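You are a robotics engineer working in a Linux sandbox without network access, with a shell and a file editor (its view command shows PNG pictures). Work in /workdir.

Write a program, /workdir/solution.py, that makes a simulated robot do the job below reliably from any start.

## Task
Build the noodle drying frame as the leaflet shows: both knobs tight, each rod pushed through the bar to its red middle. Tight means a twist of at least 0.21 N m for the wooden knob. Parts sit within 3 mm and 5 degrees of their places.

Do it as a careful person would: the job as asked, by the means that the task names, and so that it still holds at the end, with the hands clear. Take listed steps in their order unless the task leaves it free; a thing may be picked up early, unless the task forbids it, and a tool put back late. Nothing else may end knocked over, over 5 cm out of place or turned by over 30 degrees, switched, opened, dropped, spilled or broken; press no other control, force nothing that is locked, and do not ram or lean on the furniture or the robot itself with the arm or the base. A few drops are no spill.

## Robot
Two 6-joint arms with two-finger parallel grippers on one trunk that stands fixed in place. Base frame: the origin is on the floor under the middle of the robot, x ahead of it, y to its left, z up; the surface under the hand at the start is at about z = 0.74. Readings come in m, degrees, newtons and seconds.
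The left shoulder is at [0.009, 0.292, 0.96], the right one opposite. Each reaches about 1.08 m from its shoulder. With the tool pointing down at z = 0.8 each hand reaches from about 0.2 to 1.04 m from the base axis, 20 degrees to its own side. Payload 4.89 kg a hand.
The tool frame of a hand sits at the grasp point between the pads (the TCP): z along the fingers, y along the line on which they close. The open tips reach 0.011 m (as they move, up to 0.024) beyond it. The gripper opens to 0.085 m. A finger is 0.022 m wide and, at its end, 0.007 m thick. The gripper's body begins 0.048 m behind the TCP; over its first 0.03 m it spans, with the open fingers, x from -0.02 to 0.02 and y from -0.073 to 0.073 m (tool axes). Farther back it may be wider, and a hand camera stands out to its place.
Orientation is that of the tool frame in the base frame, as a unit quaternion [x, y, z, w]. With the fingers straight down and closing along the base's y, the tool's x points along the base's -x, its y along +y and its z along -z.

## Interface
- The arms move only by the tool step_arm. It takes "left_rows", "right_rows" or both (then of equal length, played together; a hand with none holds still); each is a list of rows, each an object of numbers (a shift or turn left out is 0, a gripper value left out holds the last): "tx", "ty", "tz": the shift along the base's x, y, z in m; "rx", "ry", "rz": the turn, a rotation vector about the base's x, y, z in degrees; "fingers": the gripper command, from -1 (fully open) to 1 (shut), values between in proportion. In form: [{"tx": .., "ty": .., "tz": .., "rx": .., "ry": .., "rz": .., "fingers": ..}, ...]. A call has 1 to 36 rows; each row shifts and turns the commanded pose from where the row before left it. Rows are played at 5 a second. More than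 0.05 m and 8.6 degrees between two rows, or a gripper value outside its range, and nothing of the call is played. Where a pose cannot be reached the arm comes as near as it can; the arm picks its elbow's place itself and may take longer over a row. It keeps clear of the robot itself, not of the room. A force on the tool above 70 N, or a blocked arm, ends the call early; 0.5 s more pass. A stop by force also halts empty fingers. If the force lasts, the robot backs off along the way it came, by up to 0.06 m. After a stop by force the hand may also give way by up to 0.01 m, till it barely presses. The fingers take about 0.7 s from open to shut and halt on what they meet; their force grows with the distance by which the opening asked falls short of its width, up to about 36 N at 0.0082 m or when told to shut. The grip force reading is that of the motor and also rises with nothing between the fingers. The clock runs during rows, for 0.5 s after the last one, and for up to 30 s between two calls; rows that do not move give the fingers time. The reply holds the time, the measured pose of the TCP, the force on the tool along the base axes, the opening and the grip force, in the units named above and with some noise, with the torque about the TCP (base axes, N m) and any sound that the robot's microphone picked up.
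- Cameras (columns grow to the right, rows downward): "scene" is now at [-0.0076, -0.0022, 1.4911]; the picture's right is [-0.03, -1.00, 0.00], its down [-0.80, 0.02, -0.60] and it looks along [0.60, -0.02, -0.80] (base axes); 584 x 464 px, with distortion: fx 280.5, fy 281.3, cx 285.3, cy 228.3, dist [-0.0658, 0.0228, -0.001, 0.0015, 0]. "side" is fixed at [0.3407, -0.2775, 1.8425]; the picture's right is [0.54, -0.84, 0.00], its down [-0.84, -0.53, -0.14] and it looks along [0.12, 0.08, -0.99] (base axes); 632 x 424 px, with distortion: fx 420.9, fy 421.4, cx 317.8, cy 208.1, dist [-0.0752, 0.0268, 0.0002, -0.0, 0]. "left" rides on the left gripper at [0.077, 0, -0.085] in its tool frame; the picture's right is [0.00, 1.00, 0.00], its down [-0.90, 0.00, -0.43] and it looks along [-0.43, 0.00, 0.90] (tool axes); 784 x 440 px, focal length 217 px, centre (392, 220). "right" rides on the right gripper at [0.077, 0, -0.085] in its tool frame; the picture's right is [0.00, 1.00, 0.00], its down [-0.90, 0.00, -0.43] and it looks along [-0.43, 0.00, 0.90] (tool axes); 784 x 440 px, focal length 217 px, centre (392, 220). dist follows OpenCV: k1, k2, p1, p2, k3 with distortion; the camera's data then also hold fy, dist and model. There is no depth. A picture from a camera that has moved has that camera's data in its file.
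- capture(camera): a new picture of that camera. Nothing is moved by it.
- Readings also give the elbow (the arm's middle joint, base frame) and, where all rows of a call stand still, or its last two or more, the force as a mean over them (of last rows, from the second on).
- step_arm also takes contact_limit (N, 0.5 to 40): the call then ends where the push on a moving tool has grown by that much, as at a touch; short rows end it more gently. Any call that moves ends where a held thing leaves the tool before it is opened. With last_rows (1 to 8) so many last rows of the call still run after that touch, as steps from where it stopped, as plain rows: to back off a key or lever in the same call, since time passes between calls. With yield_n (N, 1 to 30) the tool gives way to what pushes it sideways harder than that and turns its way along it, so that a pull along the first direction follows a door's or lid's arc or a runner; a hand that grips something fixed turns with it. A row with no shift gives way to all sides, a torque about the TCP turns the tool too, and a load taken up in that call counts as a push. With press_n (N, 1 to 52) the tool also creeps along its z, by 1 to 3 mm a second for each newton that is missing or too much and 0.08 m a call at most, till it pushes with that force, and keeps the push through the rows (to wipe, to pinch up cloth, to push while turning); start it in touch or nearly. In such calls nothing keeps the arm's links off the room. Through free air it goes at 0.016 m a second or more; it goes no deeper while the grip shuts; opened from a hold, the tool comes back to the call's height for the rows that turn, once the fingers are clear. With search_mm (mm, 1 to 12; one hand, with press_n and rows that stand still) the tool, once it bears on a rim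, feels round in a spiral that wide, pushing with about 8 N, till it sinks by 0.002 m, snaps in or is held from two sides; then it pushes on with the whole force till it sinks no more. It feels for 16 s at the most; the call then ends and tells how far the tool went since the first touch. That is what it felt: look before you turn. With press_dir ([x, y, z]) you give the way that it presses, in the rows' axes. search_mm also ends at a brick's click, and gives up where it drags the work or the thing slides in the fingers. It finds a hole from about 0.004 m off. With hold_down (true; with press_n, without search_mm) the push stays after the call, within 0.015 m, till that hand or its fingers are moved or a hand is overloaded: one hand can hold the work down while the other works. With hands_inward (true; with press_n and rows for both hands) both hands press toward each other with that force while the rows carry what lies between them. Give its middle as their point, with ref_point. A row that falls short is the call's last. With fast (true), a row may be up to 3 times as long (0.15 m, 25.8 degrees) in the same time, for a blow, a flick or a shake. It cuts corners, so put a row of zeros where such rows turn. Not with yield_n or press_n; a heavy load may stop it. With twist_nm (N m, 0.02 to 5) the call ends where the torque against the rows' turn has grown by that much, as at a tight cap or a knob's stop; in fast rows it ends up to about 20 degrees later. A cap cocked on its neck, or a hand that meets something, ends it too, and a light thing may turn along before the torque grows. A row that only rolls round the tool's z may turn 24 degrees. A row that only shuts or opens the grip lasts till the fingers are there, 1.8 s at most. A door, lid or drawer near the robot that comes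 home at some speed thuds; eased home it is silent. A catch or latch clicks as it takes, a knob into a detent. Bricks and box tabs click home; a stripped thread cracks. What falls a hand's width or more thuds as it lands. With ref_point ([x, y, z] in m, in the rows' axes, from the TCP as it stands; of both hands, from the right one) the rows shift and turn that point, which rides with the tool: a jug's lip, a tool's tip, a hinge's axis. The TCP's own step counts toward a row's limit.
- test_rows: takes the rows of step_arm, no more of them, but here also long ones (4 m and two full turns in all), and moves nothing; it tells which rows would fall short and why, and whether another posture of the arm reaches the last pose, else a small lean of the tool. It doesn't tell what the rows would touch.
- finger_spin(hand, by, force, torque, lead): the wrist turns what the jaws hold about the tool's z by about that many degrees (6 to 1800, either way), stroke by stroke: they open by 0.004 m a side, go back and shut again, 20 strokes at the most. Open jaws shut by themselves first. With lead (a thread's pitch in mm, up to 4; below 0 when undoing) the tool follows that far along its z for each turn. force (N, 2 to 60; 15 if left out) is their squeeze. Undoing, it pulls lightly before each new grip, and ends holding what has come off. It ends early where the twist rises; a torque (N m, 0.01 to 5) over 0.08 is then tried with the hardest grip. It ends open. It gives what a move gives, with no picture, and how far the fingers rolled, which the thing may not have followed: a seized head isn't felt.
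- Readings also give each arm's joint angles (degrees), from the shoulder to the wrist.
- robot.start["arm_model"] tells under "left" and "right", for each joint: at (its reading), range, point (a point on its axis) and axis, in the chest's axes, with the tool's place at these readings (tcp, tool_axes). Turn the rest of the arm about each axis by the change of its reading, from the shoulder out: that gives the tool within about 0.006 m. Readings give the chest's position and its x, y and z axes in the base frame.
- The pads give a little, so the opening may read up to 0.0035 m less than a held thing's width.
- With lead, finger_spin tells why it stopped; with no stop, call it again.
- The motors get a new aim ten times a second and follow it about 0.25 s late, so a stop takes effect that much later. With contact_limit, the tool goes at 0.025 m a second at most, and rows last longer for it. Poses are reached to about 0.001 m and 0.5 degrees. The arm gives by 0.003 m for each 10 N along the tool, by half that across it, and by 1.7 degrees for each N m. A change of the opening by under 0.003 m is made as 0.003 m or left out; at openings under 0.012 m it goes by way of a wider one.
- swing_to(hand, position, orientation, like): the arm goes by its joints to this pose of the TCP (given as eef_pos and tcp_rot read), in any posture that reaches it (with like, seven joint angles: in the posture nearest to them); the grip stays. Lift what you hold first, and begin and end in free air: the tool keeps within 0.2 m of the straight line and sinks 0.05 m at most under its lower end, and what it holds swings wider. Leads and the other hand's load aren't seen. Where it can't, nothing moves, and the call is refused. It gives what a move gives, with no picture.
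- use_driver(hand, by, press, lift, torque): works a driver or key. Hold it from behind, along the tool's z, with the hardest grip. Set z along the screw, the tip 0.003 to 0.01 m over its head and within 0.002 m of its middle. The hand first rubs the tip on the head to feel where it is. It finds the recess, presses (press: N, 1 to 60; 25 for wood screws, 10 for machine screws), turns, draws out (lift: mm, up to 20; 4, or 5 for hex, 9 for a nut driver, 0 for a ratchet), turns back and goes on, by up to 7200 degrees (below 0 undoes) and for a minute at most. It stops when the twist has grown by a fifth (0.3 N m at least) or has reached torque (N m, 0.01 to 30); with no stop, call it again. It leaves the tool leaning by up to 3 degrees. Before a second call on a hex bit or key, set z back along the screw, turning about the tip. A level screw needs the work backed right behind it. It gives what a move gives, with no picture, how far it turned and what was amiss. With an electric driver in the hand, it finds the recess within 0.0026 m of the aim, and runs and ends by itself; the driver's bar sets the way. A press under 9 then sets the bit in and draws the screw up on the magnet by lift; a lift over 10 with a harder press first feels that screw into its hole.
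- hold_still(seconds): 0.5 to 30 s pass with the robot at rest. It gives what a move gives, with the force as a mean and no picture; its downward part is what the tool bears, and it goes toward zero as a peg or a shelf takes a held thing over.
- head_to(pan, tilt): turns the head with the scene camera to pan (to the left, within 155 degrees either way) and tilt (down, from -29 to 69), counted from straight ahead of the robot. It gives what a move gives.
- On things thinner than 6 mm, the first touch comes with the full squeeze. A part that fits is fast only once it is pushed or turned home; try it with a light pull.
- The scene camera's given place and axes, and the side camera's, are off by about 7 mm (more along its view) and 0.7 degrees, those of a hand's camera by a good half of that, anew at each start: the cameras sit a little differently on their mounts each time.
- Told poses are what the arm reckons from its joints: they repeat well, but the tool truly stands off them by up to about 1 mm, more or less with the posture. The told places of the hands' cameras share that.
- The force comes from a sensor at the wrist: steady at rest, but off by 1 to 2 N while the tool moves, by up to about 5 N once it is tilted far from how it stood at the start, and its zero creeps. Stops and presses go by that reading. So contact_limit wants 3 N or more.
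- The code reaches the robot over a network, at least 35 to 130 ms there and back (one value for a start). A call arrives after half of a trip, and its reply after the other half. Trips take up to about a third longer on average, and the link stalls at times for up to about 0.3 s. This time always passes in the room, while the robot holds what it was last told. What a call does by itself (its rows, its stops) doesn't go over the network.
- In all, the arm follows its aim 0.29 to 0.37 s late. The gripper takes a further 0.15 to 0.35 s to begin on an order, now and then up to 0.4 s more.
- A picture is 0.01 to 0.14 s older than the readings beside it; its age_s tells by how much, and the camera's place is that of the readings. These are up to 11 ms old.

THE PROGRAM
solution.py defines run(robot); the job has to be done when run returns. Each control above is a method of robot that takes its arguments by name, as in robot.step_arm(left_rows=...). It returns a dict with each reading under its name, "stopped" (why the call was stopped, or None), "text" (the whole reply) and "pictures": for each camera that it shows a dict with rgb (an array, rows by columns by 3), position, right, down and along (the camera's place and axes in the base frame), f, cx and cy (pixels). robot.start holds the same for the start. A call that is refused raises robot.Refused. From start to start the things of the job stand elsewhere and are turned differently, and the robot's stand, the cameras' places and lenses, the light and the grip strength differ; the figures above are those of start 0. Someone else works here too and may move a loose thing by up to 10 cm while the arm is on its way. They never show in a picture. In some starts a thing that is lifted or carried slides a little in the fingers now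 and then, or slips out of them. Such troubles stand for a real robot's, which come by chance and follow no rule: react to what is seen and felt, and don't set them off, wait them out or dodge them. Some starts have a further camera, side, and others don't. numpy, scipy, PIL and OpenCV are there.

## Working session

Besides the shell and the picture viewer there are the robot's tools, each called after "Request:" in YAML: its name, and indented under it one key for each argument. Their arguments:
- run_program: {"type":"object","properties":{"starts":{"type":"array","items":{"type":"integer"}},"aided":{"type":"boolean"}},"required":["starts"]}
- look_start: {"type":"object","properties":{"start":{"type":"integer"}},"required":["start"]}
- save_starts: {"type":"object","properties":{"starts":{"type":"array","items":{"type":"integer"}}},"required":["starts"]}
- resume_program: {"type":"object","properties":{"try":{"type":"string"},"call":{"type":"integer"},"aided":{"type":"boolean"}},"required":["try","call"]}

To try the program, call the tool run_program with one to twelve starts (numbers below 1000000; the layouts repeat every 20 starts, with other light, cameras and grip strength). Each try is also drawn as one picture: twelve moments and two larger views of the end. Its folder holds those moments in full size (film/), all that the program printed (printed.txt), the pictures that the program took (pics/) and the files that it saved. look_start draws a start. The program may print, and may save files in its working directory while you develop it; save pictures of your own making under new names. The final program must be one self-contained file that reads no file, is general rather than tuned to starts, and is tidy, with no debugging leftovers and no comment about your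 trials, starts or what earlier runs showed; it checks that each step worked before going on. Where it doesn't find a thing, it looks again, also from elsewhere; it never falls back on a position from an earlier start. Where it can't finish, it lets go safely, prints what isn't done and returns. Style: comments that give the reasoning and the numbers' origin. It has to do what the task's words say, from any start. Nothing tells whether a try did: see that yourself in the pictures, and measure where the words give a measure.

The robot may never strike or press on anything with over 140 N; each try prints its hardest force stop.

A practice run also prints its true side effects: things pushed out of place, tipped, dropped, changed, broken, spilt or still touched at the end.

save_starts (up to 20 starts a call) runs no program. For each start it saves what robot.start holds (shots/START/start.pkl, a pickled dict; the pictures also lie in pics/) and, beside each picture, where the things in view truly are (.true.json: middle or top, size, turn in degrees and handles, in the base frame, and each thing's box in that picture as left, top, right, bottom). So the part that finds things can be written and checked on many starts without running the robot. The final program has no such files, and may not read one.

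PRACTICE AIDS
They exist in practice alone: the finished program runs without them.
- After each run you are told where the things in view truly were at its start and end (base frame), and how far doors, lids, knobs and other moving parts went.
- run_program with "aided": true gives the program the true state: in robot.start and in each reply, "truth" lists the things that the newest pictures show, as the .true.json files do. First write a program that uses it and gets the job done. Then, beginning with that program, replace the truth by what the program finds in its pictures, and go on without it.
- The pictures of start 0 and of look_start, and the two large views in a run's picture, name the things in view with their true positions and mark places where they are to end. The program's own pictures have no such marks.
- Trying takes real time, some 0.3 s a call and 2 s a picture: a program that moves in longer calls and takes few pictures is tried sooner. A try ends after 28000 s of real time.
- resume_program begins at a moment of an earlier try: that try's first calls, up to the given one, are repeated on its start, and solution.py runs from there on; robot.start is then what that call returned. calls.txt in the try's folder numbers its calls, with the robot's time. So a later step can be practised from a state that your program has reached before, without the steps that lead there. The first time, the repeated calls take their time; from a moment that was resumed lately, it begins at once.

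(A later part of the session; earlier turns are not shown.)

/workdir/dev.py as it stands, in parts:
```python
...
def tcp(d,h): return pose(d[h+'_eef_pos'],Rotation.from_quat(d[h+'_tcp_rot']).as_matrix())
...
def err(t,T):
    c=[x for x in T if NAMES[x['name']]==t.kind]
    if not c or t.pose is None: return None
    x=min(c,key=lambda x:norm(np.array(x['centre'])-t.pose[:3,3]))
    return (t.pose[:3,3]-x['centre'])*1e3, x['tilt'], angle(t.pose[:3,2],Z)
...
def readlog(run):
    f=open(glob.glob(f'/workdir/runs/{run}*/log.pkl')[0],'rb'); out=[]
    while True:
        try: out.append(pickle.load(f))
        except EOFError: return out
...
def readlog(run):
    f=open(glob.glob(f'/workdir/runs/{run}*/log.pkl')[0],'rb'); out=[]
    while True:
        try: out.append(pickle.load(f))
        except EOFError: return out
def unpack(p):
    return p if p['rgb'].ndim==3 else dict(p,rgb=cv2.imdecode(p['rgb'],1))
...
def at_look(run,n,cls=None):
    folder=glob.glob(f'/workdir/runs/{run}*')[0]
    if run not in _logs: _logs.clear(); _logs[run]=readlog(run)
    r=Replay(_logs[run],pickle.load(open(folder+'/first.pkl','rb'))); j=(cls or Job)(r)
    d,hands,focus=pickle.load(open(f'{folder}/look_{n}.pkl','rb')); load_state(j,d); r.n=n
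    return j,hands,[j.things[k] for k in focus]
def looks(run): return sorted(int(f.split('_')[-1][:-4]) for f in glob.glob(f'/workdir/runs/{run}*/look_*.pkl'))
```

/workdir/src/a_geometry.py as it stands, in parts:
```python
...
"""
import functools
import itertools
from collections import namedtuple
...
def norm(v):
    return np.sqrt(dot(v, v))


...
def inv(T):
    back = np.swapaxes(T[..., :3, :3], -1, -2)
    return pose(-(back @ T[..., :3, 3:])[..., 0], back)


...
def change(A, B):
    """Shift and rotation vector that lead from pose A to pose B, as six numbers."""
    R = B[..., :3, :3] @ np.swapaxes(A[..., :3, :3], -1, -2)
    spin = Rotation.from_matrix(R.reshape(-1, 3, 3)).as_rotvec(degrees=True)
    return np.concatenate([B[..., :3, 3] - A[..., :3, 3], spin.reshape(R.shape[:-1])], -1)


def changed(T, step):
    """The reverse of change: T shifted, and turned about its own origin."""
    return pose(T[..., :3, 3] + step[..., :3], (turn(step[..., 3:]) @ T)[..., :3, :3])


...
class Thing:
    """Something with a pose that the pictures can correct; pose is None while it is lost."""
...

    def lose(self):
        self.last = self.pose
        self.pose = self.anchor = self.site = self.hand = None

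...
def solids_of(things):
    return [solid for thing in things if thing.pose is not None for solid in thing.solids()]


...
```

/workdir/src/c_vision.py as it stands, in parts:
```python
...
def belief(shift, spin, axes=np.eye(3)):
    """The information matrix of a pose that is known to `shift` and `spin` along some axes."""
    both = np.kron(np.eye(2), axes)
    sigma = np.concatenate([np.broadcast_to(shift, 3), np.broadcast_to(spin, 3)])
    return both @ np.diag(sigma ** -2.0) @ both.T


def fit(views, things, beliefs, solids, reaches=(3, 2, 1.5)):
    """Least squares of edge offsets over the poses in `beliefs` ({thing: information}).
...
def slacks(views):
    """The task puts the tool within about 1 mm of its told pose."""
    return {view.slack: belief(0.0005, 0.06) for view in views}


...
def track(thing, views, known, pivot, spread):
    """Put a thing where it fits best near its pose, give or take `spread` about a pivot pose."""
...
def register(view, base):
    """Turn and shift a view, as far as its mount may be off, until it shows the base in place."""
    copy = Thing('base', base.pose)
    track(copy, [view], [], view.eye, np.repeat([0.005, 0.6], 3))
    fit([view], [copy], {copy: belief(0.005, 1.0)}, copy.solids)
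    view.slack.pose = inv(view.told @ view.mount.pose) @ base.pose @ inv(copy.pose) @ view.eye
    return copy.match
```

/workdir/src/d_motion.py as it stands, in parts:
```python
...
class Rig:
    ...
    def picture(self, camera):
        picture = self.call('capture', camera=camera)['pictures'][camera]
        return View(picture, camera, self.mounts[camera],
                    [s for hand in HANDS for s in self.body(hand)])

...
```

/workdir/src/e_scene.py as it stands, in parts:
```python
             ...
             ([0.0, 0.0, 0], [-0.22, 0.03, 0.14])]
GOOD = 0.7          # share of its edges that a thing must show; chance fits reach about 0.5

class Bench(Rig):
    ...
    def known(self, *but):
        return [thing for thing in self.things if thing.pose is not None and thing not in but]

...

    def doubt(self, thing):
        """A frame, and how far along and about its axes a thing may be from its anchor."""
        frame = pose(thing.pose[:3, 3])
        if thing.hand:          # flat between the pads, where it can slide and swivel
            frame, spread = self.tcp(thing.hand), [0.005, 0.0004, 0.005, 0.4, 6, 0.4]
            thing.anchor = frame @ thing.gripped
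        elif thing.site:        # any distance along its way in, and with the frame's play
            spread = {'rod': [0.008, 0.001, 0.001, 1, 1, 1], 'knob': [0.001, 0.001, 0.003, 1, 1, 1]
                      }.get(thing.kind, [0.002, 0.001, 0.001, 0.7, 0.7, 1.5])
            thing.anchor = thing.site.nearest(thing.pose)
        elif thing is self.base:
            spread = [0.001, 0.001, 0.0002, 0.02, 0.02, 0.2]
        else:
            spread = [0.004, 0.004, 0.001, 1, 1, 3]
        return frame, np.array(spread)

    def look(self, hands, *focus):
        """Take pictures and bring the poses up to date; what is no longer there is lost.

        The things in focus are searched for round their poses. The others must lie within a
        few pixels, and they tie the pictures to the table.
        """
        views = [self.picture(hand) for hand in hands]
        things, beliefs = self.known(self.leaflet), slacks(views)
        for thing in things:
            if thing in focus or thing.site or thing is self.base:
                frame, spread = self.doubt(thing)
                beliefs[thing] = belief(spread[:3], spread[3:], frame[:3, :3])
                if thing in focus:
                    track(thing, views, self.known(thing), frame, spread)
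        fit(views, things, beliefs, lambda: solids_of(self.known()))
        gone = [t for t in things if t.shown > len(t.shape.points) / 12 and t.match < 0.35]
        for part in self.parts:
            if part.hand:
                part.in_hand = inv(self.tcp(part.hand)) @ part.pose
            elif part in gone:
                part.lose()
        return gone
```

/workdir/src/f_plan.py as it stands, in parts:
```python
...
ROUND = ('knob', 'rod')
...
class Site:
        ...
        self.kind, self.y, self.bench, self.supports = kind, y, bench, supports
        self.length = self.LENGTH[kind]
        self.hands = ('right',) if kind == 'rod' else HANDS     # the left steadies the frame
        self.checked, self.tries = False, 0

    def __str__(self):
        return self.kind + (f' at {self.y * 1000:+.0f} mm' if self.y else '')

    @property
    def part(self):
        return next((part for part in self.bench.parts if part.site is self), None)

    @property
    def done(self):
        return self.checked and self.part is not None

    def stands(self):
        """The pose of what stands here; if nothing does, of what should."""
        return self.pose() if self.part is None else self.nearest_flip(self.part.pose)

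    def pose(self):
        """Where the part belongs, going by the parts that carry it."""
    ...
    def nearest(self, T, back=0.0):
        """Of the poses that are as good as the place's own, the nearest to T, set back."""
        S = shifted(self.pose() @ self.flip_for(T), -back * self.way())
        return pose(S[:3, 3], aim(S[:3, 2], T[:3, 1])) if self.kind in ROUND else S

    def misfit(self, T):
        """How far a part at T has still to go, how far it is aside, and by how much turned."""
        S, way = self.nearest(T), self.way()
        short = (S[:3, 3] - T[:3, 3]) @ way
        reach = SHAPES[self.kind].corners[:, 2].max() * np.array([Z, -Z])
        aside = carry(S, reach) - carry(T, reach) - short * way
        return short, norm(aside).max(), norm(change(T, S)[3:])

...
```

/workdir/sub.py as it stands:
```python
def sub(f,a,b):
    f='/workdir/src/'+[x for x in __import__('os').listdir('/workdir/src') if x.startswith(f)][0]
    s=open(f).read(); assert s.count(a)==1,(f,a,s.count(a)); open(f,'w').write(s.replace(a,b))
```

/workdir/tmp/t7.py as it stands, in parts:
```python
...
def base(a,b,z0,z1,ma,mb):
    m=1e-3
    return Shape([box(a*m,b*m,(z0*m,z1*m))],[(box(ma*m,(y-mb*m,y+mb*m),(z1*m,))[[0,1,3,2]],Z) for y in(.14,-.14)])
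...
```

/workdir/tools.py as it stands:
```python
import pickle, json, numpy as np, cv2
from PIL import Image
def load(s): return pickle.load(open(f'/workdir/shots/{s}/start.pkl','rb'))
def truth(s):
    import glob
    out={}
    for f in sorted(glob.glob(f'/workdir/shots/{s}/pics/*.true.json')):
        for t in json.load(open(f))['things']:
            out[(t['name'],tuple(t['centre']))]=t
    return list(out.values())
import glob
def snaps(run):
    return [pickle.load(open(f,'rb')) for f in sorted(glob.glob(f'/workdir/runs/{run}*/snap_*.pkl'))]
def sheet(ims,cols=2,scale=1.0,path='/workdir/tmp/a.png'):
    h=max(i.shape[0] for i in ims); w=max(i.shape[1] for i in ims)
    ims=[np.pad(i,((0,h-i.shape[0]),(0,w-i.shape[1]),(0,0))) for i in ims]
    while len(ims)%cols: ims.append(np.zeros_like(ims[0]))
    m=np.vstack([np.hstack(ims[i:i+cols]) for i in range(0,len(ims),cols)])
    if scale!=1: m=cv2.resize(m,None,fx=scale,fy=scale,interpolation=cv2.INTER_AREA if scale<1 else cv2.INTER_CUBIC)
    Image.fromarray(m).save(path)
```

View /workdir/tmp/a.png

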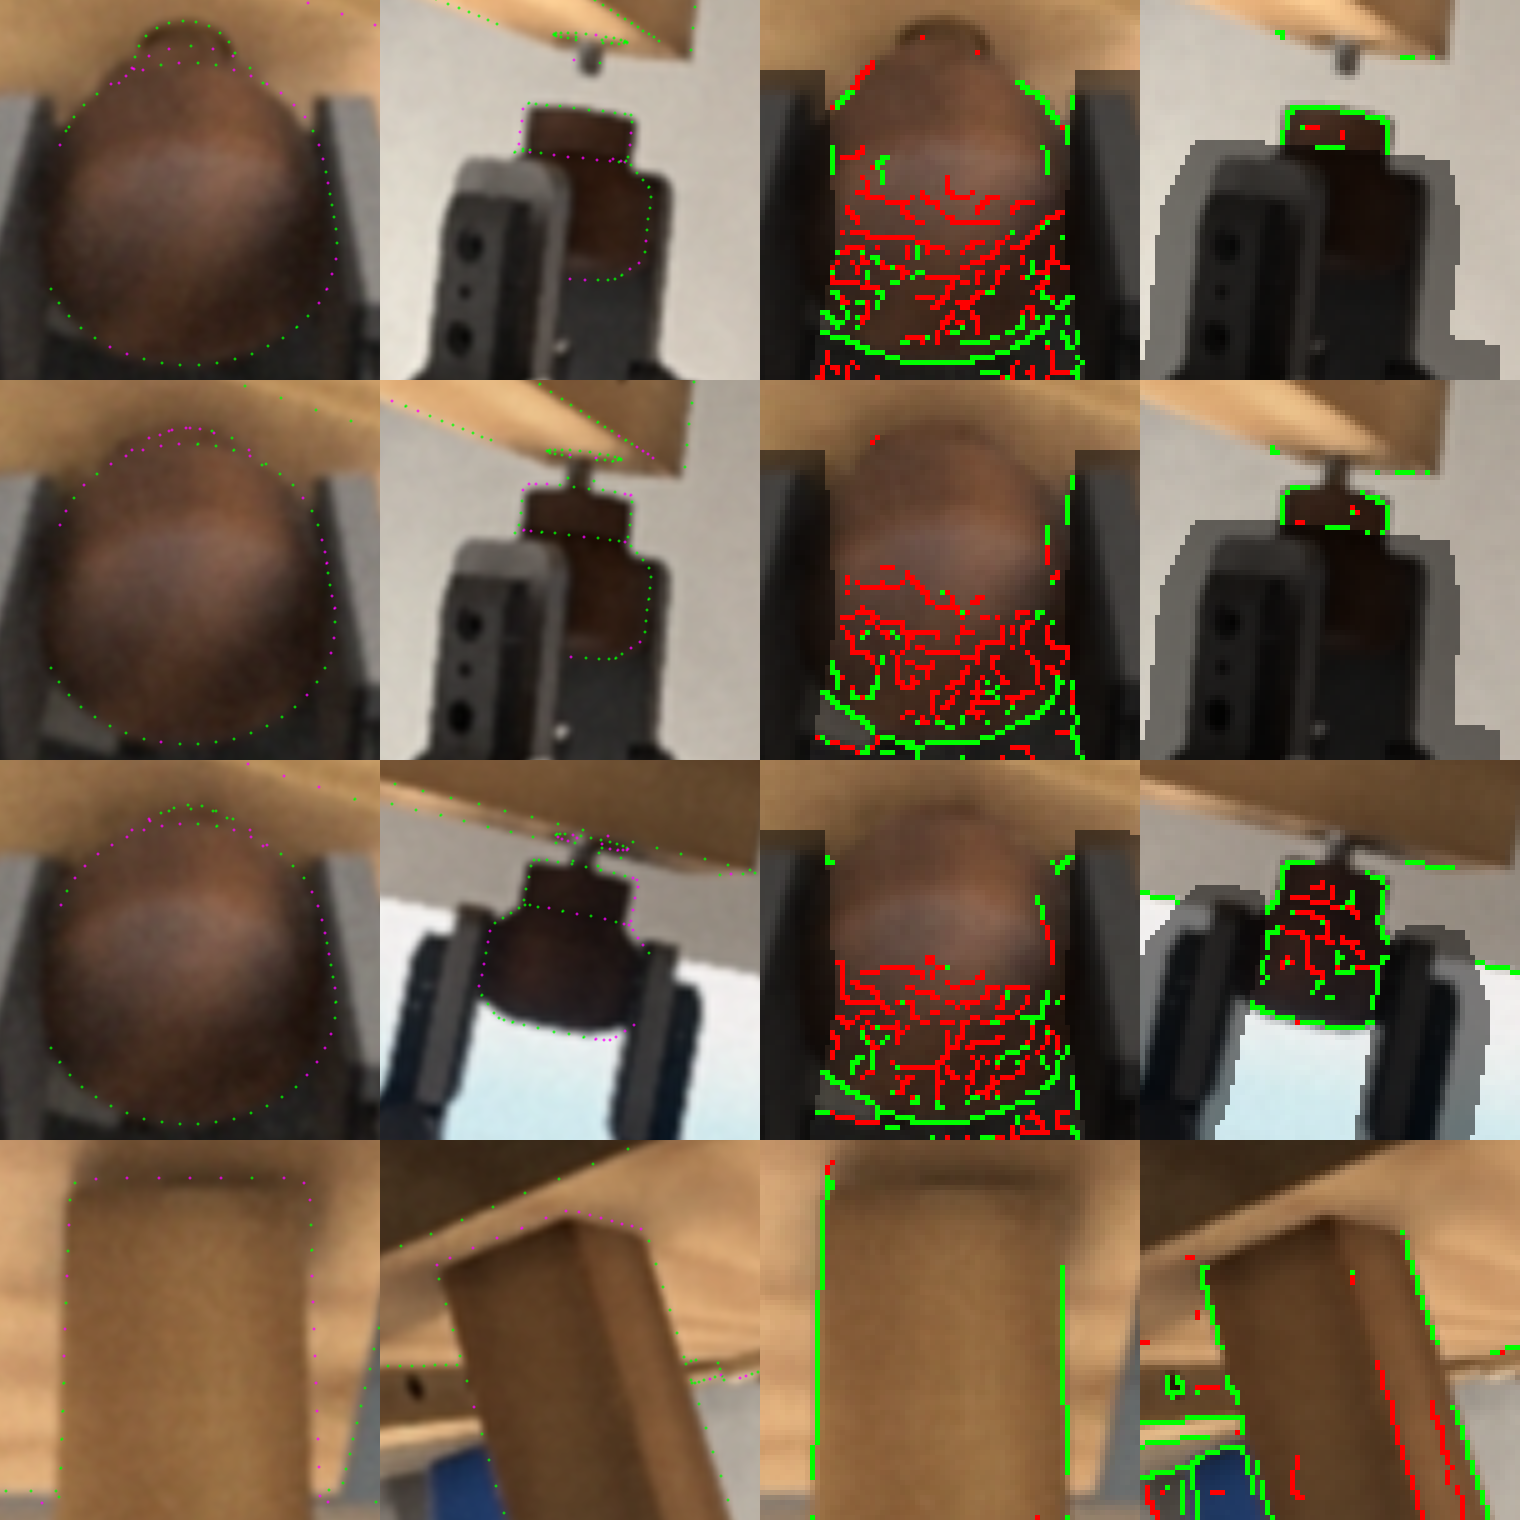

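```bash
cd /workdir && cat > tmp/q.py <<'E'
exec(open('/workdir/dev.py').read())
ims=[]
for run in ('009_start1','009_start3'):
    P=[(r['n'],unpack(p)) for name,k,r in readlog(run) if name=='capture' for p in r['pictures'].values()]
    P.sort(key=lambda x:x[1]['along'][0]); last=[]
    for n,p in P:
        if all(norm(np.array(p['position'])-q)>0.05 for q in last) and len(last)<3:
            last.append(np.array(p['position'])); print(run,n,p['position'],p['along']); ims.append(p['rgb'][::-1,::-1] if p['down'][2]>0 else p['rgb'])
sheet(ims,2)
E
python3 tmp/q.py
```

```text
009_start1 34 [ 0.6369 -0.0901  0.9432] [-0.9702 -0.0025 -0.2423]
009_start1 140 [ 0.6335 -0.2483  1.0591] [-0.6127  0.7495 -0.2509]
009_start1 177 [0.5863 0.2296 1.1195] [-0.5022 -0.2489 -0.8282]
009_start3 34 [ 0.5884 -0.0872  0.9396] [-0.9743 -0.0046 -0.2249]
009_start3 380 [0.6152 0.1209 0.8373] [-0.888   0.3891 -0.2454]
009_start3 308 [0.5836 0.1654 1.0051] [-0.4767  0.0995 -0.8734]
```

View /workdir/tmp/a.png

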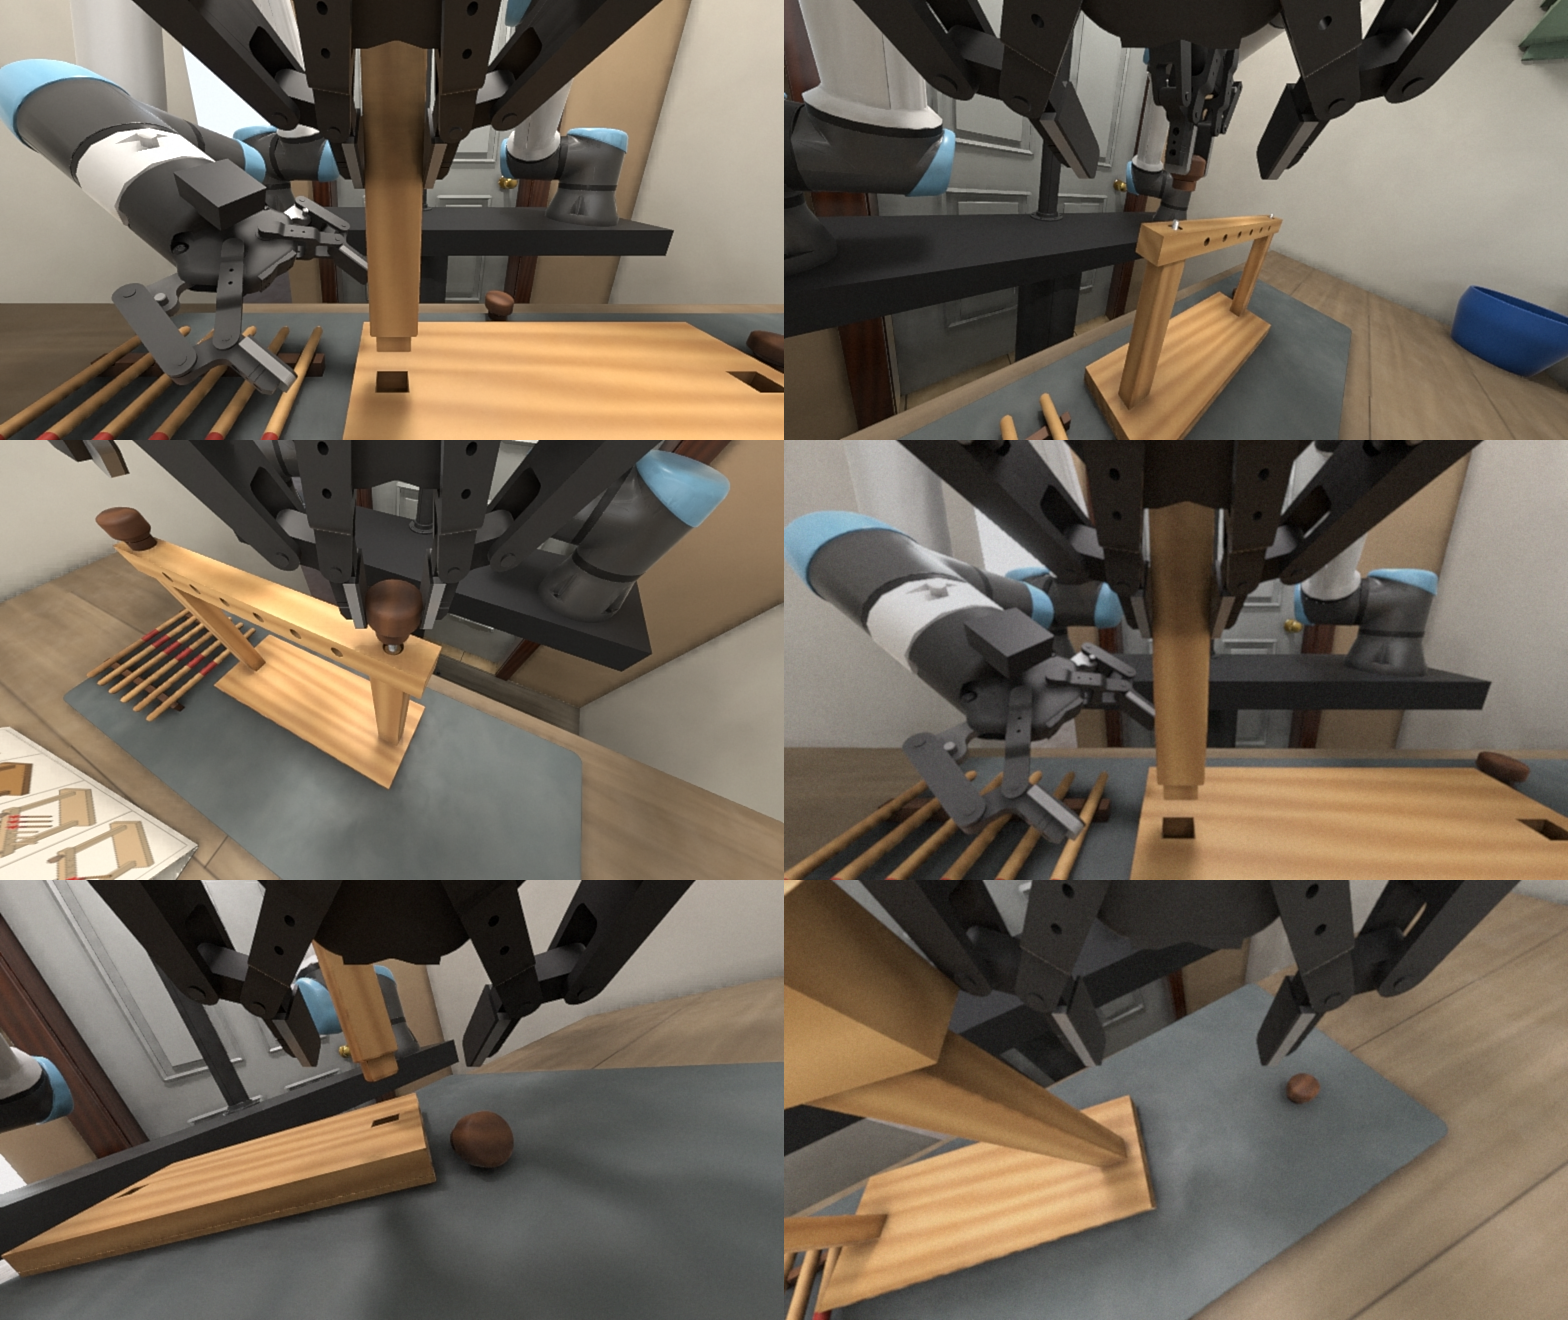

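```bash
cd /workdir && cp -r src tmp/src_009 && python3 - <<'E'
from sub import sub
s=open('src/e_scene.py').read()
i=s.index('    def doubt(self, thing):')
s=s[:i]+'''    def doubt(self, thing):
        """Anchor a thing where it should be. Returns a frame, and along and about its axes how
        far the thing may have drifted from there, and how far it may have jumped."""
        if thing.hand:          # flat between the pads, where it can slide and swivel
            tool = self.tcp(thing.hand)
            slid = change(thing.gripped, thing.in_hand) * [1, 0, 1, 0, 1, 0]
            thing.anchor = tool @ changed(thing.gripped, slid)
            return tool, [1e-3, 4e-4, 1e-3, 0.4, 1, 0.4], [5e-3, 4e-4, 5e-3, 0.4, 6, 0.4]
        thing.anchor, frame = thing.pose, pose(thing.pose[:3, 3])
        if thing.site:          # with the frame's play; only posts and bar sink home by themselves
            short = thing.site.misfit(thing.pose)[0] * (thing.kind in ROUND)
            thing.anchor = thing.site.nearest(thing.pose, short)
            drift = [2e-3, 1e-3, 1e-3, 0.7, 0.7, 1.5]
            return frame, drift, [0.01 if thing.kind == 'rod' else 3e-3, 1e-3, 3e-3, 1, 1, 1.5]
        if thing is self.base:
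            return frame, [1e-3, 1e-3, 2e-4, 0.02, 0.02, 0.2], None
        return frame, [2e-3, 2e-3, 1e-3, 0.7, 0.7, 2], [8e-3, 8e-3, 1e-3, 0.7, 0.7, 5]

    def compare(self, views, focus):
        """Bring the poses up to date with some views; returns the things that they do not show.

        Things in focus may have jumped, but that is only believed if it fits clearly better.
        The others must lie within a few pixels, and they tie the views to the table.
        """
        def solids():
            return solids_of(self.known())

        things, beliefs = self.known(self.leaflet), slacks(views)
        doubts = {t: self.doubt(t) for t in things if t in focus or t.site or t is self.base}
        for thing, (frame, drift, _) in doubts.items():
            beliefs[thing] = belief(drift[:3], drift[3:], frame[:3, :3])
        fit(views, things, beliefs, solids)
        for thing in focus:
            (frame, _, jump), rival = doubts[thing], copy.copy(thing)
            others, wide = self.known(thing), belief(jump[:3], jump[3:], frame[:3, :3])
            track(rival, views, others, frame, np.array(jump))
            fit(views, [rival], {rival: wide}, lambda: solids_of(others + [rival]))
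            self.debug = rival.proof - thing.proof, rival, thing.match
            if rival.proof > thing.proof + CLEARLY:
                thing.pose, beliefs[thing] = rival.pose, wide
                fit(views, things, beliefs, solids)
        for part in self.parts:
            if part.hand:
                part.in_hand = inv(self.tcp(part.hand)) @ part.pose
        return [t for t in things if t.shown > len(t.shape.points) / 12 and t.match < 0.35]
'''
s=s.replace("GOOD = 0.7 ","CLEARLY = 10\nGOOD = 0.7 ")
open('src/e_scene.py','w').write(s)
sub('a','import functools\n','import copy\nimport functools\n')
sub('a','''    def lose(self):''','''    @property
    def proof(self):
        """Edge samples that the pictures bear out, less half of those that they do not."""
        return self.shown * (1.5 * self.match - 0.5)

    def lose(self):''')
sub('c','''    copy = Thing('base', base.pose)
    track(copy, [view], [], view.eye, np.repeat([0.005, 0.6], 3))
    fit([view], [copy], {copy: belief(0.005, 1.0)}, copy.solids)
    view.slack.pose = inv(view.told @ view.mount.pose) @ base.pose @ inv(copy.pose) @ view.eye
    return copy.match''','''    shown = Thing('base', base.pose)
    track(shown, [view], [], view.eye, np.repeat([0.005, 0.6], 3))
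    fit([view], [shown], {shown: belief(0.005, 1.0)}, shown.solids)
    view.slack.pose = inv(view.told @ view.mount.pose) @ base.pose @ inv(shown.pose) @ view.eye
    return shown.match''')
E
cat > tmp/null.py <<'E'
exec(open('/workdir/dev.py').read())
run=sys.argv[1]; top=int(sys.argv[2])
for n in looks(run):
    if n>top: break
    j,hands,focus=at_look(run,n)
    if len(focus)!=1: continue
    p=focus[0]; V=[j.picture(h) for h in hands]; b=p.pose; g=j.compare(V,focus); d,rv,m=j.debug; e=err(p,j.robot.truth); er=err(rv,j.robot.truth); e0=err(Thing(p.kind,b),j.robot.truth)
    low=[(t.kind,round(float(t.match),2),int(t.shown),len(t.shape.points)) for t in j.known(j.leaflet) if t.shown>15 and t.match<.5]
    print(n,''.join(h[0] for h in hands),p.kind,'held' if p.hand else 'site' if p.site else 'lying','m%.2f n%d d%.1f'%(m,p.shown,d),'prior',e0[0].round(1),'%.1f'%(e0[2]),'now',e[0].round(1),'%d/%.1f'%e[1:],'rival',er[0].round(1),'%.1f'%er[2],low)
E
(python3 tmp/null.py 009_start1 500 > tmp/m1.txt 2>&1 & python3 tmp/null.py 009_start3 216 > tmp/m2.txt 2>&1; wait); cat tmp/m1.txt tmp/m2.txt
```

```text
24 l post lying m0.96 n114 d-2.7 prior [1.1 0.4 1.2] 89.9 now [1.3 0.7 1. ] 90/90.0 rival [1.8 0.7 1.1] 90.0 []
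30 l post held m0.89 n83 d0.7 prior [1.5 0.9 0.1] 90.1 now [1.6 0.8 0.3] 90/90.3 rival [0.7 0.8 0.3] 90.6 []
33 lr post held m0.88 n176 d1.2 prior [ 0.2 -0.4  0.9] 0.2 now [0.7 0.5 0.2] 1/0.9 rival [0.8 0.5 0.2] 1.0 []
36 lr post held m0.92 n176 d-2.8 prior [0.7 0.3 0.3] 0.2 now [0.7 0.1 0.2] 0/0.4 rival [0.7 0.1 0.1] 0.3 []
39 lr post held m0.93 n176 d6.4 prior [0.8 0.  0.1] 0.1 now [0.7 0.1 0. ] 0/0.2 rival [ 0.7  0.1 -0.1] 0.2 []
42 lr post held m0.99 n147 d-0.0 prior [0.3 0.1 0. ] 0.3 now [ 0.4 -0.   0.7] 0/0.2 rival [ 0.4 -0.   0.7] 0.2 []
46 lr post site m0.96 n203 d-3.0 prior [ 0.4 -0.   0.8] 0.2 now [ 0.9 -0.2  0.7] 0/0.1 rival [ 0.9 -0.2  0.7] 0.1 []
51 l post lying m0.96 n114 d-0.1 prior [1.4 0.5 1.4] 90.0 now [1.5 0.6 1.4] 90/90.2 rival [1.5 0.6 1.4] 90.2 []
57 l post held m0.89 n83 d6.0 prior [1.8 0.6 1.8] 91.0 now [1.6 0.5 1.1] 90/91.0 rival [ 0.8  0.5 -0. ] 91.1 []
60 lr post held m0.94 n170 d2.8 prior [ 0.2 -0.2  1.7] 0.4 now [ 1.2 -0.6  0.9] 1/1.2 rival [ 1.2 -0.6  0.8] 1.2 []
63 lr post held m0.93 n180 d1.5 prior [ 1.3 -0.7  1. ] 0.1 now [ 1.1 -0.6  0.9] 0/0.1 rival [ 1.1 -0.6  0.9] 0.1 []
66 lr post held m0.89 n180 d2.1 prior [ 1.3 -0.1  0.1] 0.5 now [ 1.3 -0.1  0.1] 0/0.4 rival [ 1.2 -0.1  0.9] 0.4 []
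69 lr post held m0.98 n152 d-0.0 prior [ 1.  -0.1  1.4] 0.4 now [ 1.1 -0.1  1.4] 0/0.4 rival [ 1.1 -0.1  1.4] 0.4 []
73 lr post site m0.96 n219 d0.0 prior [ 0.1 -0.1  1.7] 0.4 now [0.6 0.1 1. ] 0/0.3 rival [0.6 0.1 1. ] 0.3 []
78 r bar lying m1.00 n148 d0.0 prior [1.1 0.2 0.3] 90.2 now [ 0.5 -0.4  0.9] 0/90.1 rival [0.6 0.1 0.4] 90.1 []
84 r bar held m1.00 n70 d-1.5 prior [ 0.1 -0.9  0.6] 90.1 now [-0.3 -0.9  0.3] 0/90.3 rival [-0.3 -1.  -0. ] 90.2 []
91 r bar held m1.00 n70 d-0.0 prior [ 0.3 -0.9  0.8] 90.0 now [ 0.3 -0.9  0.7] 1/90.1 rival [ 0.3 -0.9  0.5] 90.1 []
96 r bar lying m1.00 n146 d-0.0 prior [-0.2 -0.3  0.9] 90.1 now [-0.2 -0.9  1.1] 0/90.1 rival [-0.2 -0.7  0.9] 90.1 []
100 l bar lying m1.00 n150 d0.0 prior [-0.2 -1.   1.1] 90.1 now [ 0.6 -0.3  0.9] 0/90.3 rival [0.6 0.5 1.1] 90.2 []
106 l bar held m0.98 n74 d-0.0 prior [0.3 1.8 2.2] 90.1 now [0.8 1.8 1.7] 0/90.0 rival [0.8 1.6 1.8] 90.0 []
110 lr bar held m0.94 n199 d-0.2 prior [0.2 0.7 1.1] 90.4 now [ 0.1 -0.4  0.6] 1/90.5 rival [ 0.1 -0.5  0.5] 90.5 []
113 lr bar held m0.91 n229 d2.9 prior [ 0.2 -1.1  0.8] 90.0 now [-0.  -0.8  0.6] 0/90.0 rival [-0.  -0.8  0.7] 90.0 []
116 lr bar held m0.95 n385 d-3.3 prior [ 0.4 -0.8  0.5] 90.1 now [ 0.4 -0.5  0.5] 0/90.2 rival [ 0.4 -0.4  0.5] 90.2 []
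120 lr bar site m0.92 n483 d0.8 prior [ 0.4 -0.4  0.5] 90.2 now [ 0.8 -0.4  0.5] 0/90.2 rival [ 0.8 -0.4  0.5] 90.2 []
129 l knob lying m0.99 n65 d0.4 prior [ 1.9 -0.2  0.9] 0.4 now [1.1 0.2 1.1] 0/0.4 rival [1.1 0.2 0.9] 0.4 []
135 l knob held m0.91 n51 d7.0 prior [-0.4 -0.1 -0.1] 2.1 now [ 0.4 -0.2  0.3] 0/2.4 rival [ 0.4 -0.5  0.1] 2.4 []
138 lr knob held m0.64 n102 d16.5 prior [ 2.2 -0.4  3.1] 0.1 now [ 0.  -0.7  0.4] 5/3.9 rival [ 0.7 -0.6  1. ] 0.4 []
141 lr knob held m0.79 n111 d0.5 prior [ 0.   0.3 -0. ] 0.2 now [0.2 0.3 0.3] 3/0.2 rival [0.2 0.4 0.3] 0.1 []
144 lr knob held m0.76 n109 d5.4 prior [0.6 0.2 1.1] 0.3 now [0.7 0.2 1.1] 0/0.3 rival [0.5 0.2 0.9] 0.3 []
157 l knob site m0.94 n67 d-5.9 prior [ 0.5 -0.6  1. ] 0.2 now [0.6 0.1 0.9] 0/0.2 rival [ 0.2 -0.4  0.1] 0.1 []
164 l knob lying m0.95 n69 d0.0 prior [1.7 0.1 0.7] 0.2 now [ 1.3 -0.   1.2] 0/0.2 rival [ 1.2 -0.3  0.8] 0.2 []
170 l knob held m0.49 n62 d33.2 prior [ 0.1 -1.3 -0.7] 1.8 now [ 0.6 -0.6  0.6] 0/2.0 rival [ 0.6 -1.1  0.1] 2.0 []
173 lr knob held m0.85 n103 d10.8 prior [ 0.5 -0.7  0.1] 0.2 now [1.2 0.2 0.7] 2/0.8 rival [ 1.1 -0.   0.6] 0.8 []
176 lr knob held m0.83 n101 d3.2 prior [1.3 0.  0.6] 0.6 now [ 1.2 -0.   0.7] 1/0.5 rival [ 1.2 -0.1  0.6] 0.4 []
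179 lr knob held m0.84 n100 d4.7 prior [0.4 0.1 1.2] 0.5 now [0.4 0.1 1.3] 0/0.5 rival [0.4 0.1 1.3] 0.6 []
192 l knob site m0.95 n66 d-6.0 prior [ 0.5 -0.2  1.6] 0.2 now [1.4 0.1 1.6] 0/0.2 rival [ 1.1 -0.2  0.9] 0.2 []
200 r rod lying m1.00 n104 d0.0 prior [-0.   0.4  0.1] 90.0 now [-0.3  0.4  0.1] 90/90.1 rival [-0.3  0.4  0.1] 90.0 []
206 r rod held m0.95 n91 d-55.1 prior [-0.5  0.7  0.4] 90.0 now [-0.3  0.6  0.2] 90/90.0 rival [-0.5  0.8 -8.6] 85.4 []
208 lr rod held m0.21 n169 d172.7 prior [ 5.1 -0.1 17.2] 89.8 now [-0.2  0.3  0.4] 78/78.2 rival [-0.4  0.2  0.2] 78.0 []
211 lr rod held m0.91 n169 d-1.0 prior [-0.7 -0.3  0.5] 90.6 now [-0.3 -0.3  0.3] 91/90.6 rival [-0.3 -0.3  0.2] 90.6 []
214 lr rod held m0.97 n169 d-2.5 prior [ 0.3 -0.1  0.4] 90.0 now [ 0.6 -0.2  0.7] 90/90.1 rival [ 0.6 -0.2  0.6] 90.0 []
227 lr rod held m0.97 n97 d-0.1 prior [ 0.7 -0.1  0.5] 90.4 now [ 0.5 -0.   0.5] 90/90.2 rival [ 0.5 -0.   0.5] 90.2 []
231 lr rod site m0.93 n153 d1.5 prior [ 0.5 -0.   1.5] 90.2 now [0.1 0.2 1.1] 90/90.0 rival [0.1 0.2 1.1] 90.0 []
235 r rod lying m1.00 n104 d-0.0 prior [-0.1  0.3  0. ] 89.9 now [-0.3  0.4  0. ] 90/90.0 rival [-0.3  0.4  0. ] 90.0 []
241 r rod held m0.91 n90 d-14.9 prior [0.5 0.5 0.7] 89.8 now [0.5 0.3 0.4] 90/89.8 rival [ 0.2  0.3 -1.5] 90.9 []
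243 lr rod held m0.94 n175 d0.0 prior [-0.6  0.5 -1.3] 89.7 now [-0.1  0.2  0.2] 91/89.0 rival [-0.1  0.2  0.2] 89.0 []
246 lr rod held m0.94 n177 d2.0 prior [ 0.5 -0.7  0.5] 89.8 now [ 0.3 -0.5  0.2] 90/90.0 rival [ 0.3 -0.5  0.1] 90.0 []
259 lr rod held m0.99 n95 d1.0 prior [ 0.3 -0.2  0.5] 89.8 now [ 0.1 -0.3  0.5] 89/90.4 rival [-0.  -0.2  0.6] 90.4 []
263 lr rod site m0.95 n155 d2.9 prior [-0.  -0.2  1.6] 90.4 now [-0.2  0.3  1.1] 90/89.9 rival [-0.2  0.2  1. ] 90.0 []
267 r rod lying m0.98 n104 d-1.5 prior [-0.1  0.4 -0. ] 90.0 now [-0.6  0.5 -0. ] 90/90.1 rival [-0.6  0.5 -0. ] 90.2 []
273 r rod held m0.89 n91 d-14.8 prior [-0.9  0.4  0.1] 90.3 now [-0.8  0.7 -0.3] 90/90.1 rival [ 0.3  0.7 -2.1] 90.5 []
275 lr rod held m0.51 n181 d121.4 prior [-0.7 -0.3 -2.9] 90.3 now [-0.1 -0.3  0.9] 92/88.5 rival [-0.2 -0.3  0.8] 88.5 []
278 lr rod held m0.99 n181 d-1.5 prior [ 0.4 -0.1  0.5] 89.5 now [ 0.2 -0.2  0.3] 90/89.5 rival [ 0.2 -0.2  0.3] 89.5 []
281 lr rod held m0.96 n182 d1.5 prior [ 0.1 -0.2  0.2] 89.5 now [ 0.2 -0.3  0.2] 90/89.6 rival [ 0.3 -0.3  0.2] 89.6 []
294 lr rod held m0.98 n111 d0.0 prior [0.4 0.5 0.7] 89.7 now [0.5 0.4 0.9] 90/89.9 rival [0.5 0.4 0.9] 89.9 []
298 lr rod site m0.98 n157 d0.1 prior [0.5 0.4 1.9] 89.9 now [0.4 0.3 0.9] 90/89.9 rival [0.4 0.2 0.9] 89.9 []
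302 r rod lying m1.00 n104 d-0.0 prior [-0.3  0.4 -0.1] 89.9 now [-0.3  0.4 -0.3] 90/90.1 rival [-0.3  0.4 -0.4] 90.1 []
308 r rod held m0.85 n93 d2.4 prior [-0.7 -0.7  0.2] 90.1 now [-0.7 -0.1  0.3] 90/90.0 rival [-0.7 -0.1  0.3] 90.0 []
310 lr rod held m0.94 n184 d0.2 prior [-0.8 -0.4 -0.3] 89.7 now [-0.3 -0.4 -0.1] 90/89.7 rival [-0.2 -0.4 -0.1] 89.6 []
313 lr rod held m0.94 n184 d0.1 prior [0.4 0.2 0.9] 89.7 now [0.3 0.2 0.7] 90/89.7 rival [0.4 0.2 0.6] 89.6 []
326 lr rod held m0.93 n129 d2.9 prior [0.2 0.3 0.5] 89.5 now [0.2 0.3 0.8] 90/89.5 rival [0.1 0.3 0.8] 89.5 []
330 lr rod site m0.98 n159 d0.0 prior [0.2 0.3 1.8] 89.6 now [0.1 0.2 0.8] 90/90.0 rival [0.1 0.1 0.7] 90.0 []
334 r rod lying m1.00 n104 d-0.0 prior [-0.3  0.3 -0.2] 89.8 now [-0.7  0.5 -0.3] 90/90.2 rival [-0.6  0.5 -0.3] 90.2 []
340 r rod held m0.92 n93 d-57.0 prior [-1.1  0.7 -0.1] 90.3 now [-1.2  0.5 -0.6] 90/90.1 rival [ -2.1   0.3 -10.5] 95.8 []
342 lr rod held m0.96 n186 d-0.3 prior [-0.2  0.4 -0.3] 90.0 now [0.6 0.3 0.5] 90/89.8 rival [0.6 0.3 0.6] 89.7 []
345 lr rod held m1.00 n185 d-1.5 prior [0.3 0.5 0. ] 89.7 now [0.1 0.4 0.1] 90/89.8 rival [0.1 0.4 0.1] 89.8 []
358 lr rod held m0.99 n131 d-0.0 prior [0.4 0.3 0.4] 89.6 now [0.1 0.2 0.8] 91/89.4 rival [0.1 0.2 0.8] 89.4 []
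362 lr rod site m0.98 n159 d0.0 prior [0.1 0.2 1.8] 89.4 now [0.  0.2 0.8] 90/89.9 rival [0.  0.1 0.7] 89.9 []
366 r rod lying m1.00 n104 d-0.0 prior [-0.3  0.3 -0.6] 89.9 now [-0.5  0.4 -0.7] 90/90.1 rival [-0.5  0.4 -0.7] 90.1 []
372 r rod held m0.95 n94 d-43.6 prior [-0.9 -0.9  0.3] 90.4 now [-1.1 -0.5 -0.3] 90/90.1 rival [-2.4 -0.4 -8.6] 95.3 []
374 lr rod held m0.38 n186 d165.6 prior [-1.8  0.2 -9.2] 90.1 now [-0.   0.2  0.5] 96/84.1 rival [-0.2  0.3  0.6] 84.1 []
377 lr rod held m0.98 n182 d0.6 prior [ 0.7 -0.3 -0.1] 89.8 now [ 0.7 -0.5  0. ] 90/89.6 rival [ 0.7 -0.5  0. ] 89.6 []
380 lr rod held m0.98 n181 d-0.2 prior [ 0.3 -0.5  0.1] 89.6 now [ 0.1 -0.5  0.3] 90/89.7 rival [ 0.1 -0.5  0.3] 89.7 []
383 lr rod held m0.99 n183 d-1.3 prior [ 0.  -0.6  0.5] 89.7 now [ 0.1 -0.5  0.2] 90/89.7 rival [ 0.1 -0.5  0.2] 89.6 []
400 lr rod held m0.95 n139 d3.8 prior [ 0.2 -0.2  0.6] 89.8 now [-0.3 -0.2  0.6] 90/90.0 rival [-0.3 -0.2  0.7] 90.0 []
403 lr rod held m0.98 n129 d1.0 prior [-0.6  0.1  0.9] 90.0 now [-0.5  0.1  0.7] 90/90.0 rival [-0.5  0.1  0.7] 90.0 []
407 lr rod site m0.99 n157 d1.4 prior [-0.5  0.1  1.7] 90.0 now [-0.6  0.3  0.9] 90/90.1 rival [-0.6  0.3  0.9] 90.1 []
24 l post lying m0.93 n110 d-0.0 prior [ 0.4  0.5 -0.7] 90.0 now [ 0.4  0.6 -0.4] 90/90.0 rival [ 0.3  0.6 -0.6] 90.0 [('bar', 0.5, 26, 560)]
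30 l post held m0.87 n88 d2.2 prior [ 0.6 -0.2  0.5] 90.1 now [ 0.3  0.5 -0.2] 90/90.2 rival [ 0.2  0.5 -1.5] 90.9 [('bar', 0.31, 47, 560)]
33 lr post held m0.55 n158 d81.5 prior [-2.6 -0.5  2.6] 0.1 now [0.1 0.6 0. ] 2/1.6 rival [ 0.1  0.8 -0. ] 1.6 []
36 lr post held m0.85 n173 d3.3 prior [ 0.4  0.6 -0.5] 0.5 now [ 0.1  0.5 -0.3] 1/0.5 rival [ 0.   0.5 -0.3] 0.6 []
39 lr post held m0.85 n172 d1.4 prior [ 0.   0.5 -0.4] 0.2 now [-0.1  0.5 -0.5] 0/0.2 rival [-0.1  0.5 -0.6] 0.2 []
42 lr post held m0.96 n148 d1.9 prior [-0.1  0.3 -0.4] 0.2 now [-0.1  0.2  0.1] 0/0.2 rival [-0.2  0.2  0.1] 0.2 []
45 lr post held m0.82 n175 d12.1 prior [0.7 0.3 2.4] 0.1 now [0.7 0.3 0.1] 0/0.2 rival [ 0.6  0.3 -0.1] 0.2 []
48 lr post held m0.97 n150 d-0.1 prior [ 0.2 -0.1 -0.5] 0.2 now [0.3 0.  0.2] 0/0.2 rival [0.3 0.  0.1] 0.2 []
51 lr post held m0.83 n175 d12.4 prior [-0.1  0.3  1.8] 0.2 now [ 0.1  0.3 -0.7] 0/0.2 rival [ 0.   0.2 -0.8] 0.2 []
54 lr post held m0.89 n173 d0.6 prior [-0.   0.3 -0.1] 0.2 now [-0.   0.2  0.2] 0/0.2 rival [-0.1  0.2  0.1] 0.2 []
57 lr post held m0.97 n146 d3.6 prior [-0.2  0.3 -0.1] 0.2 now [-0.1  0.3  0.2] 0/0.2 rival [-0.2  0.3  0.1] 0.2 []
60 lr post held m0.84 n174 d8.2 prior [-0.2  0.1  1.5] 0.2 now [-0.3  0.1  0.4] 0/0.2 rival [-0.4  0.2 -0.8] 0.2 []
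65 lr post held m0.86 n168 d0.8 prior [ 0.6  0.3 -0.8] 0.2 now [ 0.8  0.2 -0.6] 0/0.2 rival [ 0.7  0.2 -0.8] 0.2 []
68 lr post held m0.87 n180 d5.7 prior [ 0.3  0.9 -0.3] 0.4 now [0.3 0.9 0.1] 1/0.4 rival [-0.   0.9  0. ] 0.4 []
71 lr post held m0.84 n181 d12.5 prior [0.1 0.4 0.8] 0.1 now [0.  0.6 0.9] 0/0.2 rival [-0.2  0.6  0.8] 0.2 []
74 lr post held m0.94 n145 d6.0 prior [-0.1  0.6 -0.4] 0.2 now [-0.   0.2  0.4] 0/0.2 rival [-0.2  0.2  0.3] 0.1 []
78 lr post site m0.95 n199 d1.3 prior [-0.   0.2  0.5] 0.2 now [ 0.2  0.5 -0.1] 0/0.1 rival [ 0.1  0.4 -0.1] 0.2 []
87 l post lying m0.94 n110 d1.5 prior [ 0.4  0.5 -0.3] 90.1 now [ 0.6  0.2 -0.2] 90/90.0 rival [ 0.7  0.2 -0.2] 90.1 []
93 l post held m0.85 n90 d0.3 prior [ 0.8 -0.8 -0.1] 89.9 now [ 1.1 -0.1 -0.9] 90/89.9 rival [ 0.6 -0.1 -1.4] 90.6 []
96 lr post held m0.90 n166 d7.5 prior [ 1.1  0.5 -0.1] 0.3 now [ 0.7  0.4 -1. ] 0/0.2 rival [ 0.6  0.5 -1. ] 0.3 []
99 lr post held m0.89 n178 d17.7 prior [ 0.9  0.4 -0.3] 0.2 now [ 0.7  0.4 -0.2] 0/0.4 rival [ 0.7  0.5 -0.2] 0.4 []
102 lr post held m0.93 n178 d0.0 prior [ 0.7  0.8 -0.5] 0.4 now [ 0.7  0.6 -0.5] 0/0.4 rival [ 0.8  0.7 -0.5] 0.4 []
105 lr post held m0.90 n178 d10.3 prior [0.2 0.7 0.5] 0.4 now [0.1 0.7 0.2] 0/0.4 rival [0.1 0.8 0.2] 0.4 []
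108 lr post held m0.88 n147 d18.7 prior [ 0.1  0.4 -0.2] 0.3 now [-0.3  0.3 -0.1] 0/0.4 rival [-0.2  0.5 -0.1] 0.4 []
112 lr post site m0.95 n206 d0.0 prior [-0.2  0.4  0.2] 0.4 now [ 0.7  0.5 -0.5] 0/0.1 rival [ 0.6  0.4 -0.4] 0.1 []
117 l bar lying m1.00 n148 d-0.0 prior [ 0.6  0.7 -1. ] 90.1 now [ 0.6  0.8 -0.3] 0/90.1 rival [ 0.6  0.5 -0.5] 90.1 []
123 l bar held m0.97 n66 d-0.8 prior [-0.7  0.   0.1] 90.2 now [-0.1  0.   0.3] 0/89.9 rival [-0.1 -0.1  0.4] 89.8 []
126 lr bar held m0.93 n191 d0.4 prior [-0.1 -0.4  0.1] 89.9 now [-0.1 -0.4 -0.2] 1/90.1 rival [-0.1 -0.  -0.3] 90.1 []
129 lr bar held m0.91 n216 d2.9 prior [ 0.3  0.1 -0.5] 90.1 now [ 0.5  0.1 -0.5] 1/90.1 rival [ 0.4 -0.  -0.5] 90.1 []
132 lr bar held m0.92 n366 d0.4 prior [ 0.2  0.2 -0.2] 90.1 now [ 0.   0.4 -0.4] 0/90.0 rival [-0.   0.4 -0.3] 90.0 []
136 lr bar site m0.89 n463 d1.6 prior [ 1.   0.4 -0.4] 90.0 now [ 0.5  0.2 -0.6] 0/90.0 rival [ 0.6  0.2 -0.6] 90.0 []
145 l knob lying m0.97 n64 d-0.0 prior [0.5 1.1 0.1] 0.4 now [ 0.2  1.1 -0.1] 0/0.5 rival [ 0.2  1.1 -0. ] 0.5 []
151 l knob held m0.84 n51 d3.8 prior [ 0.1  0.6 -1.8] 4.2 now [-0.3  0.3 -1.4] 0/4.2 rival [-0.4  0.1 -1.6] 4.5 []
154 lr knob held m0.67 n94 d2.9 prior [-0.1 -0.3 -2.2] 0.2 now [ 0.2  0.  -1.4] 4/0.2 rival [-0.6  0.  -1.3] 1.7 []
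157 lr knob held m0.68 n102 d4.9 prior [-0.1  0.4 -0.3] 0.3 now [ 0.2  0.5 -0.2] 4/0.2 rival [0.2 0.5 0.1] 1.8 []
160 lr knob held m0.73 n104 d1.9 prior [ 0.1  0.7 -0.4] 0.2 now [ 0.1  0.7 -0.6] 4/0.4 rival [ 0.   0.7 -0.8] 1.4 []
163 lr knob held m0.77 n101 d-24.1 prior [ 0.3  0.7 -1. ] 0.6 now [ 0.3  0.8 -1.1] 0/0.3 rival [-1.4  0.7 -2.5] 6.6 []
176 l knob site m0.92 n60 d0.1 prior [ 0.2 -0.2  0.4] 0.1 now [ 0.1  1.  -0.3] 0/0.1 rival [-0.4  0.5 -1.4] 0.1 []
187 l knob lying m0.93 n63 d-1.6 prior [0.5 0.8 0.4] 0.7 now [0.5 0.8 0.2] 0/0.7 rival [0.5 0.8 0.2] 0.7 []
193 l knob held m0.82 n51 d-1.4 prior [-0.3  0.4 -2.3] 4.7 now [-0.  -0.1 -1.7] 0/4.9 rival [-0.   0.1 -1.5] 5.2 []
196 lr knob held m0.78 n129 d-1.4 prior [-0.1 -0.1 -1.6] 0.5 now [ 0.1  0.4 -0.8] 6/0.5 rival [ 0.3  0.5 -0.6] 0.5 []
199 lr knob held m0.71 n110 d-0.3 prior [ 0.5 -0.1  0.1] 0.1 now [ 0.3 -0.  -0.1] 5/0.3 rival [ 0.1 -0.1 -0.4] 0.7 []
202 lr knob held m0.64 n105 d-40.1 prior [ 0.3  0.6 -1. ] 0.3 now [ 0.4  0.6 -0.8] 5/0.3 rival [6.1 2.2 5.9] 1.9 []
204 lr knob held m0.41 n105 d2.4 prior [4.1 2.  6.7] 1.1 now [4.3 2.1 6.7] 5/1.1 rival [4.1 2.  6.7] 0.8 [('knob', 0.41, 105, 624)]
209 lr knob held m0.45 n124 d53.2 prior [4.4 2.1 7. ] 0.2 now [ 0.5  0.8 -0.4] 6/1.7 rival [ 0.3  0.9 -0.4] 2.4 []
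212 lr knob held m0.67 n106 d5.3 prior [ 0.6  0.8 -0.6] 0.4 now [ 0.6  0.7 -0.6] 5/0.4 rival [ 0.2  0.6 -1.1] 1.5 []
215 lr knob held m0.72 n105 d5.8 prior [-0.2  0.2 -0.1] 0.3 now [0.3 0.2 0.2] 0/0.3 rival [ 0.1  0.1 -0.2] 0.2 []
```

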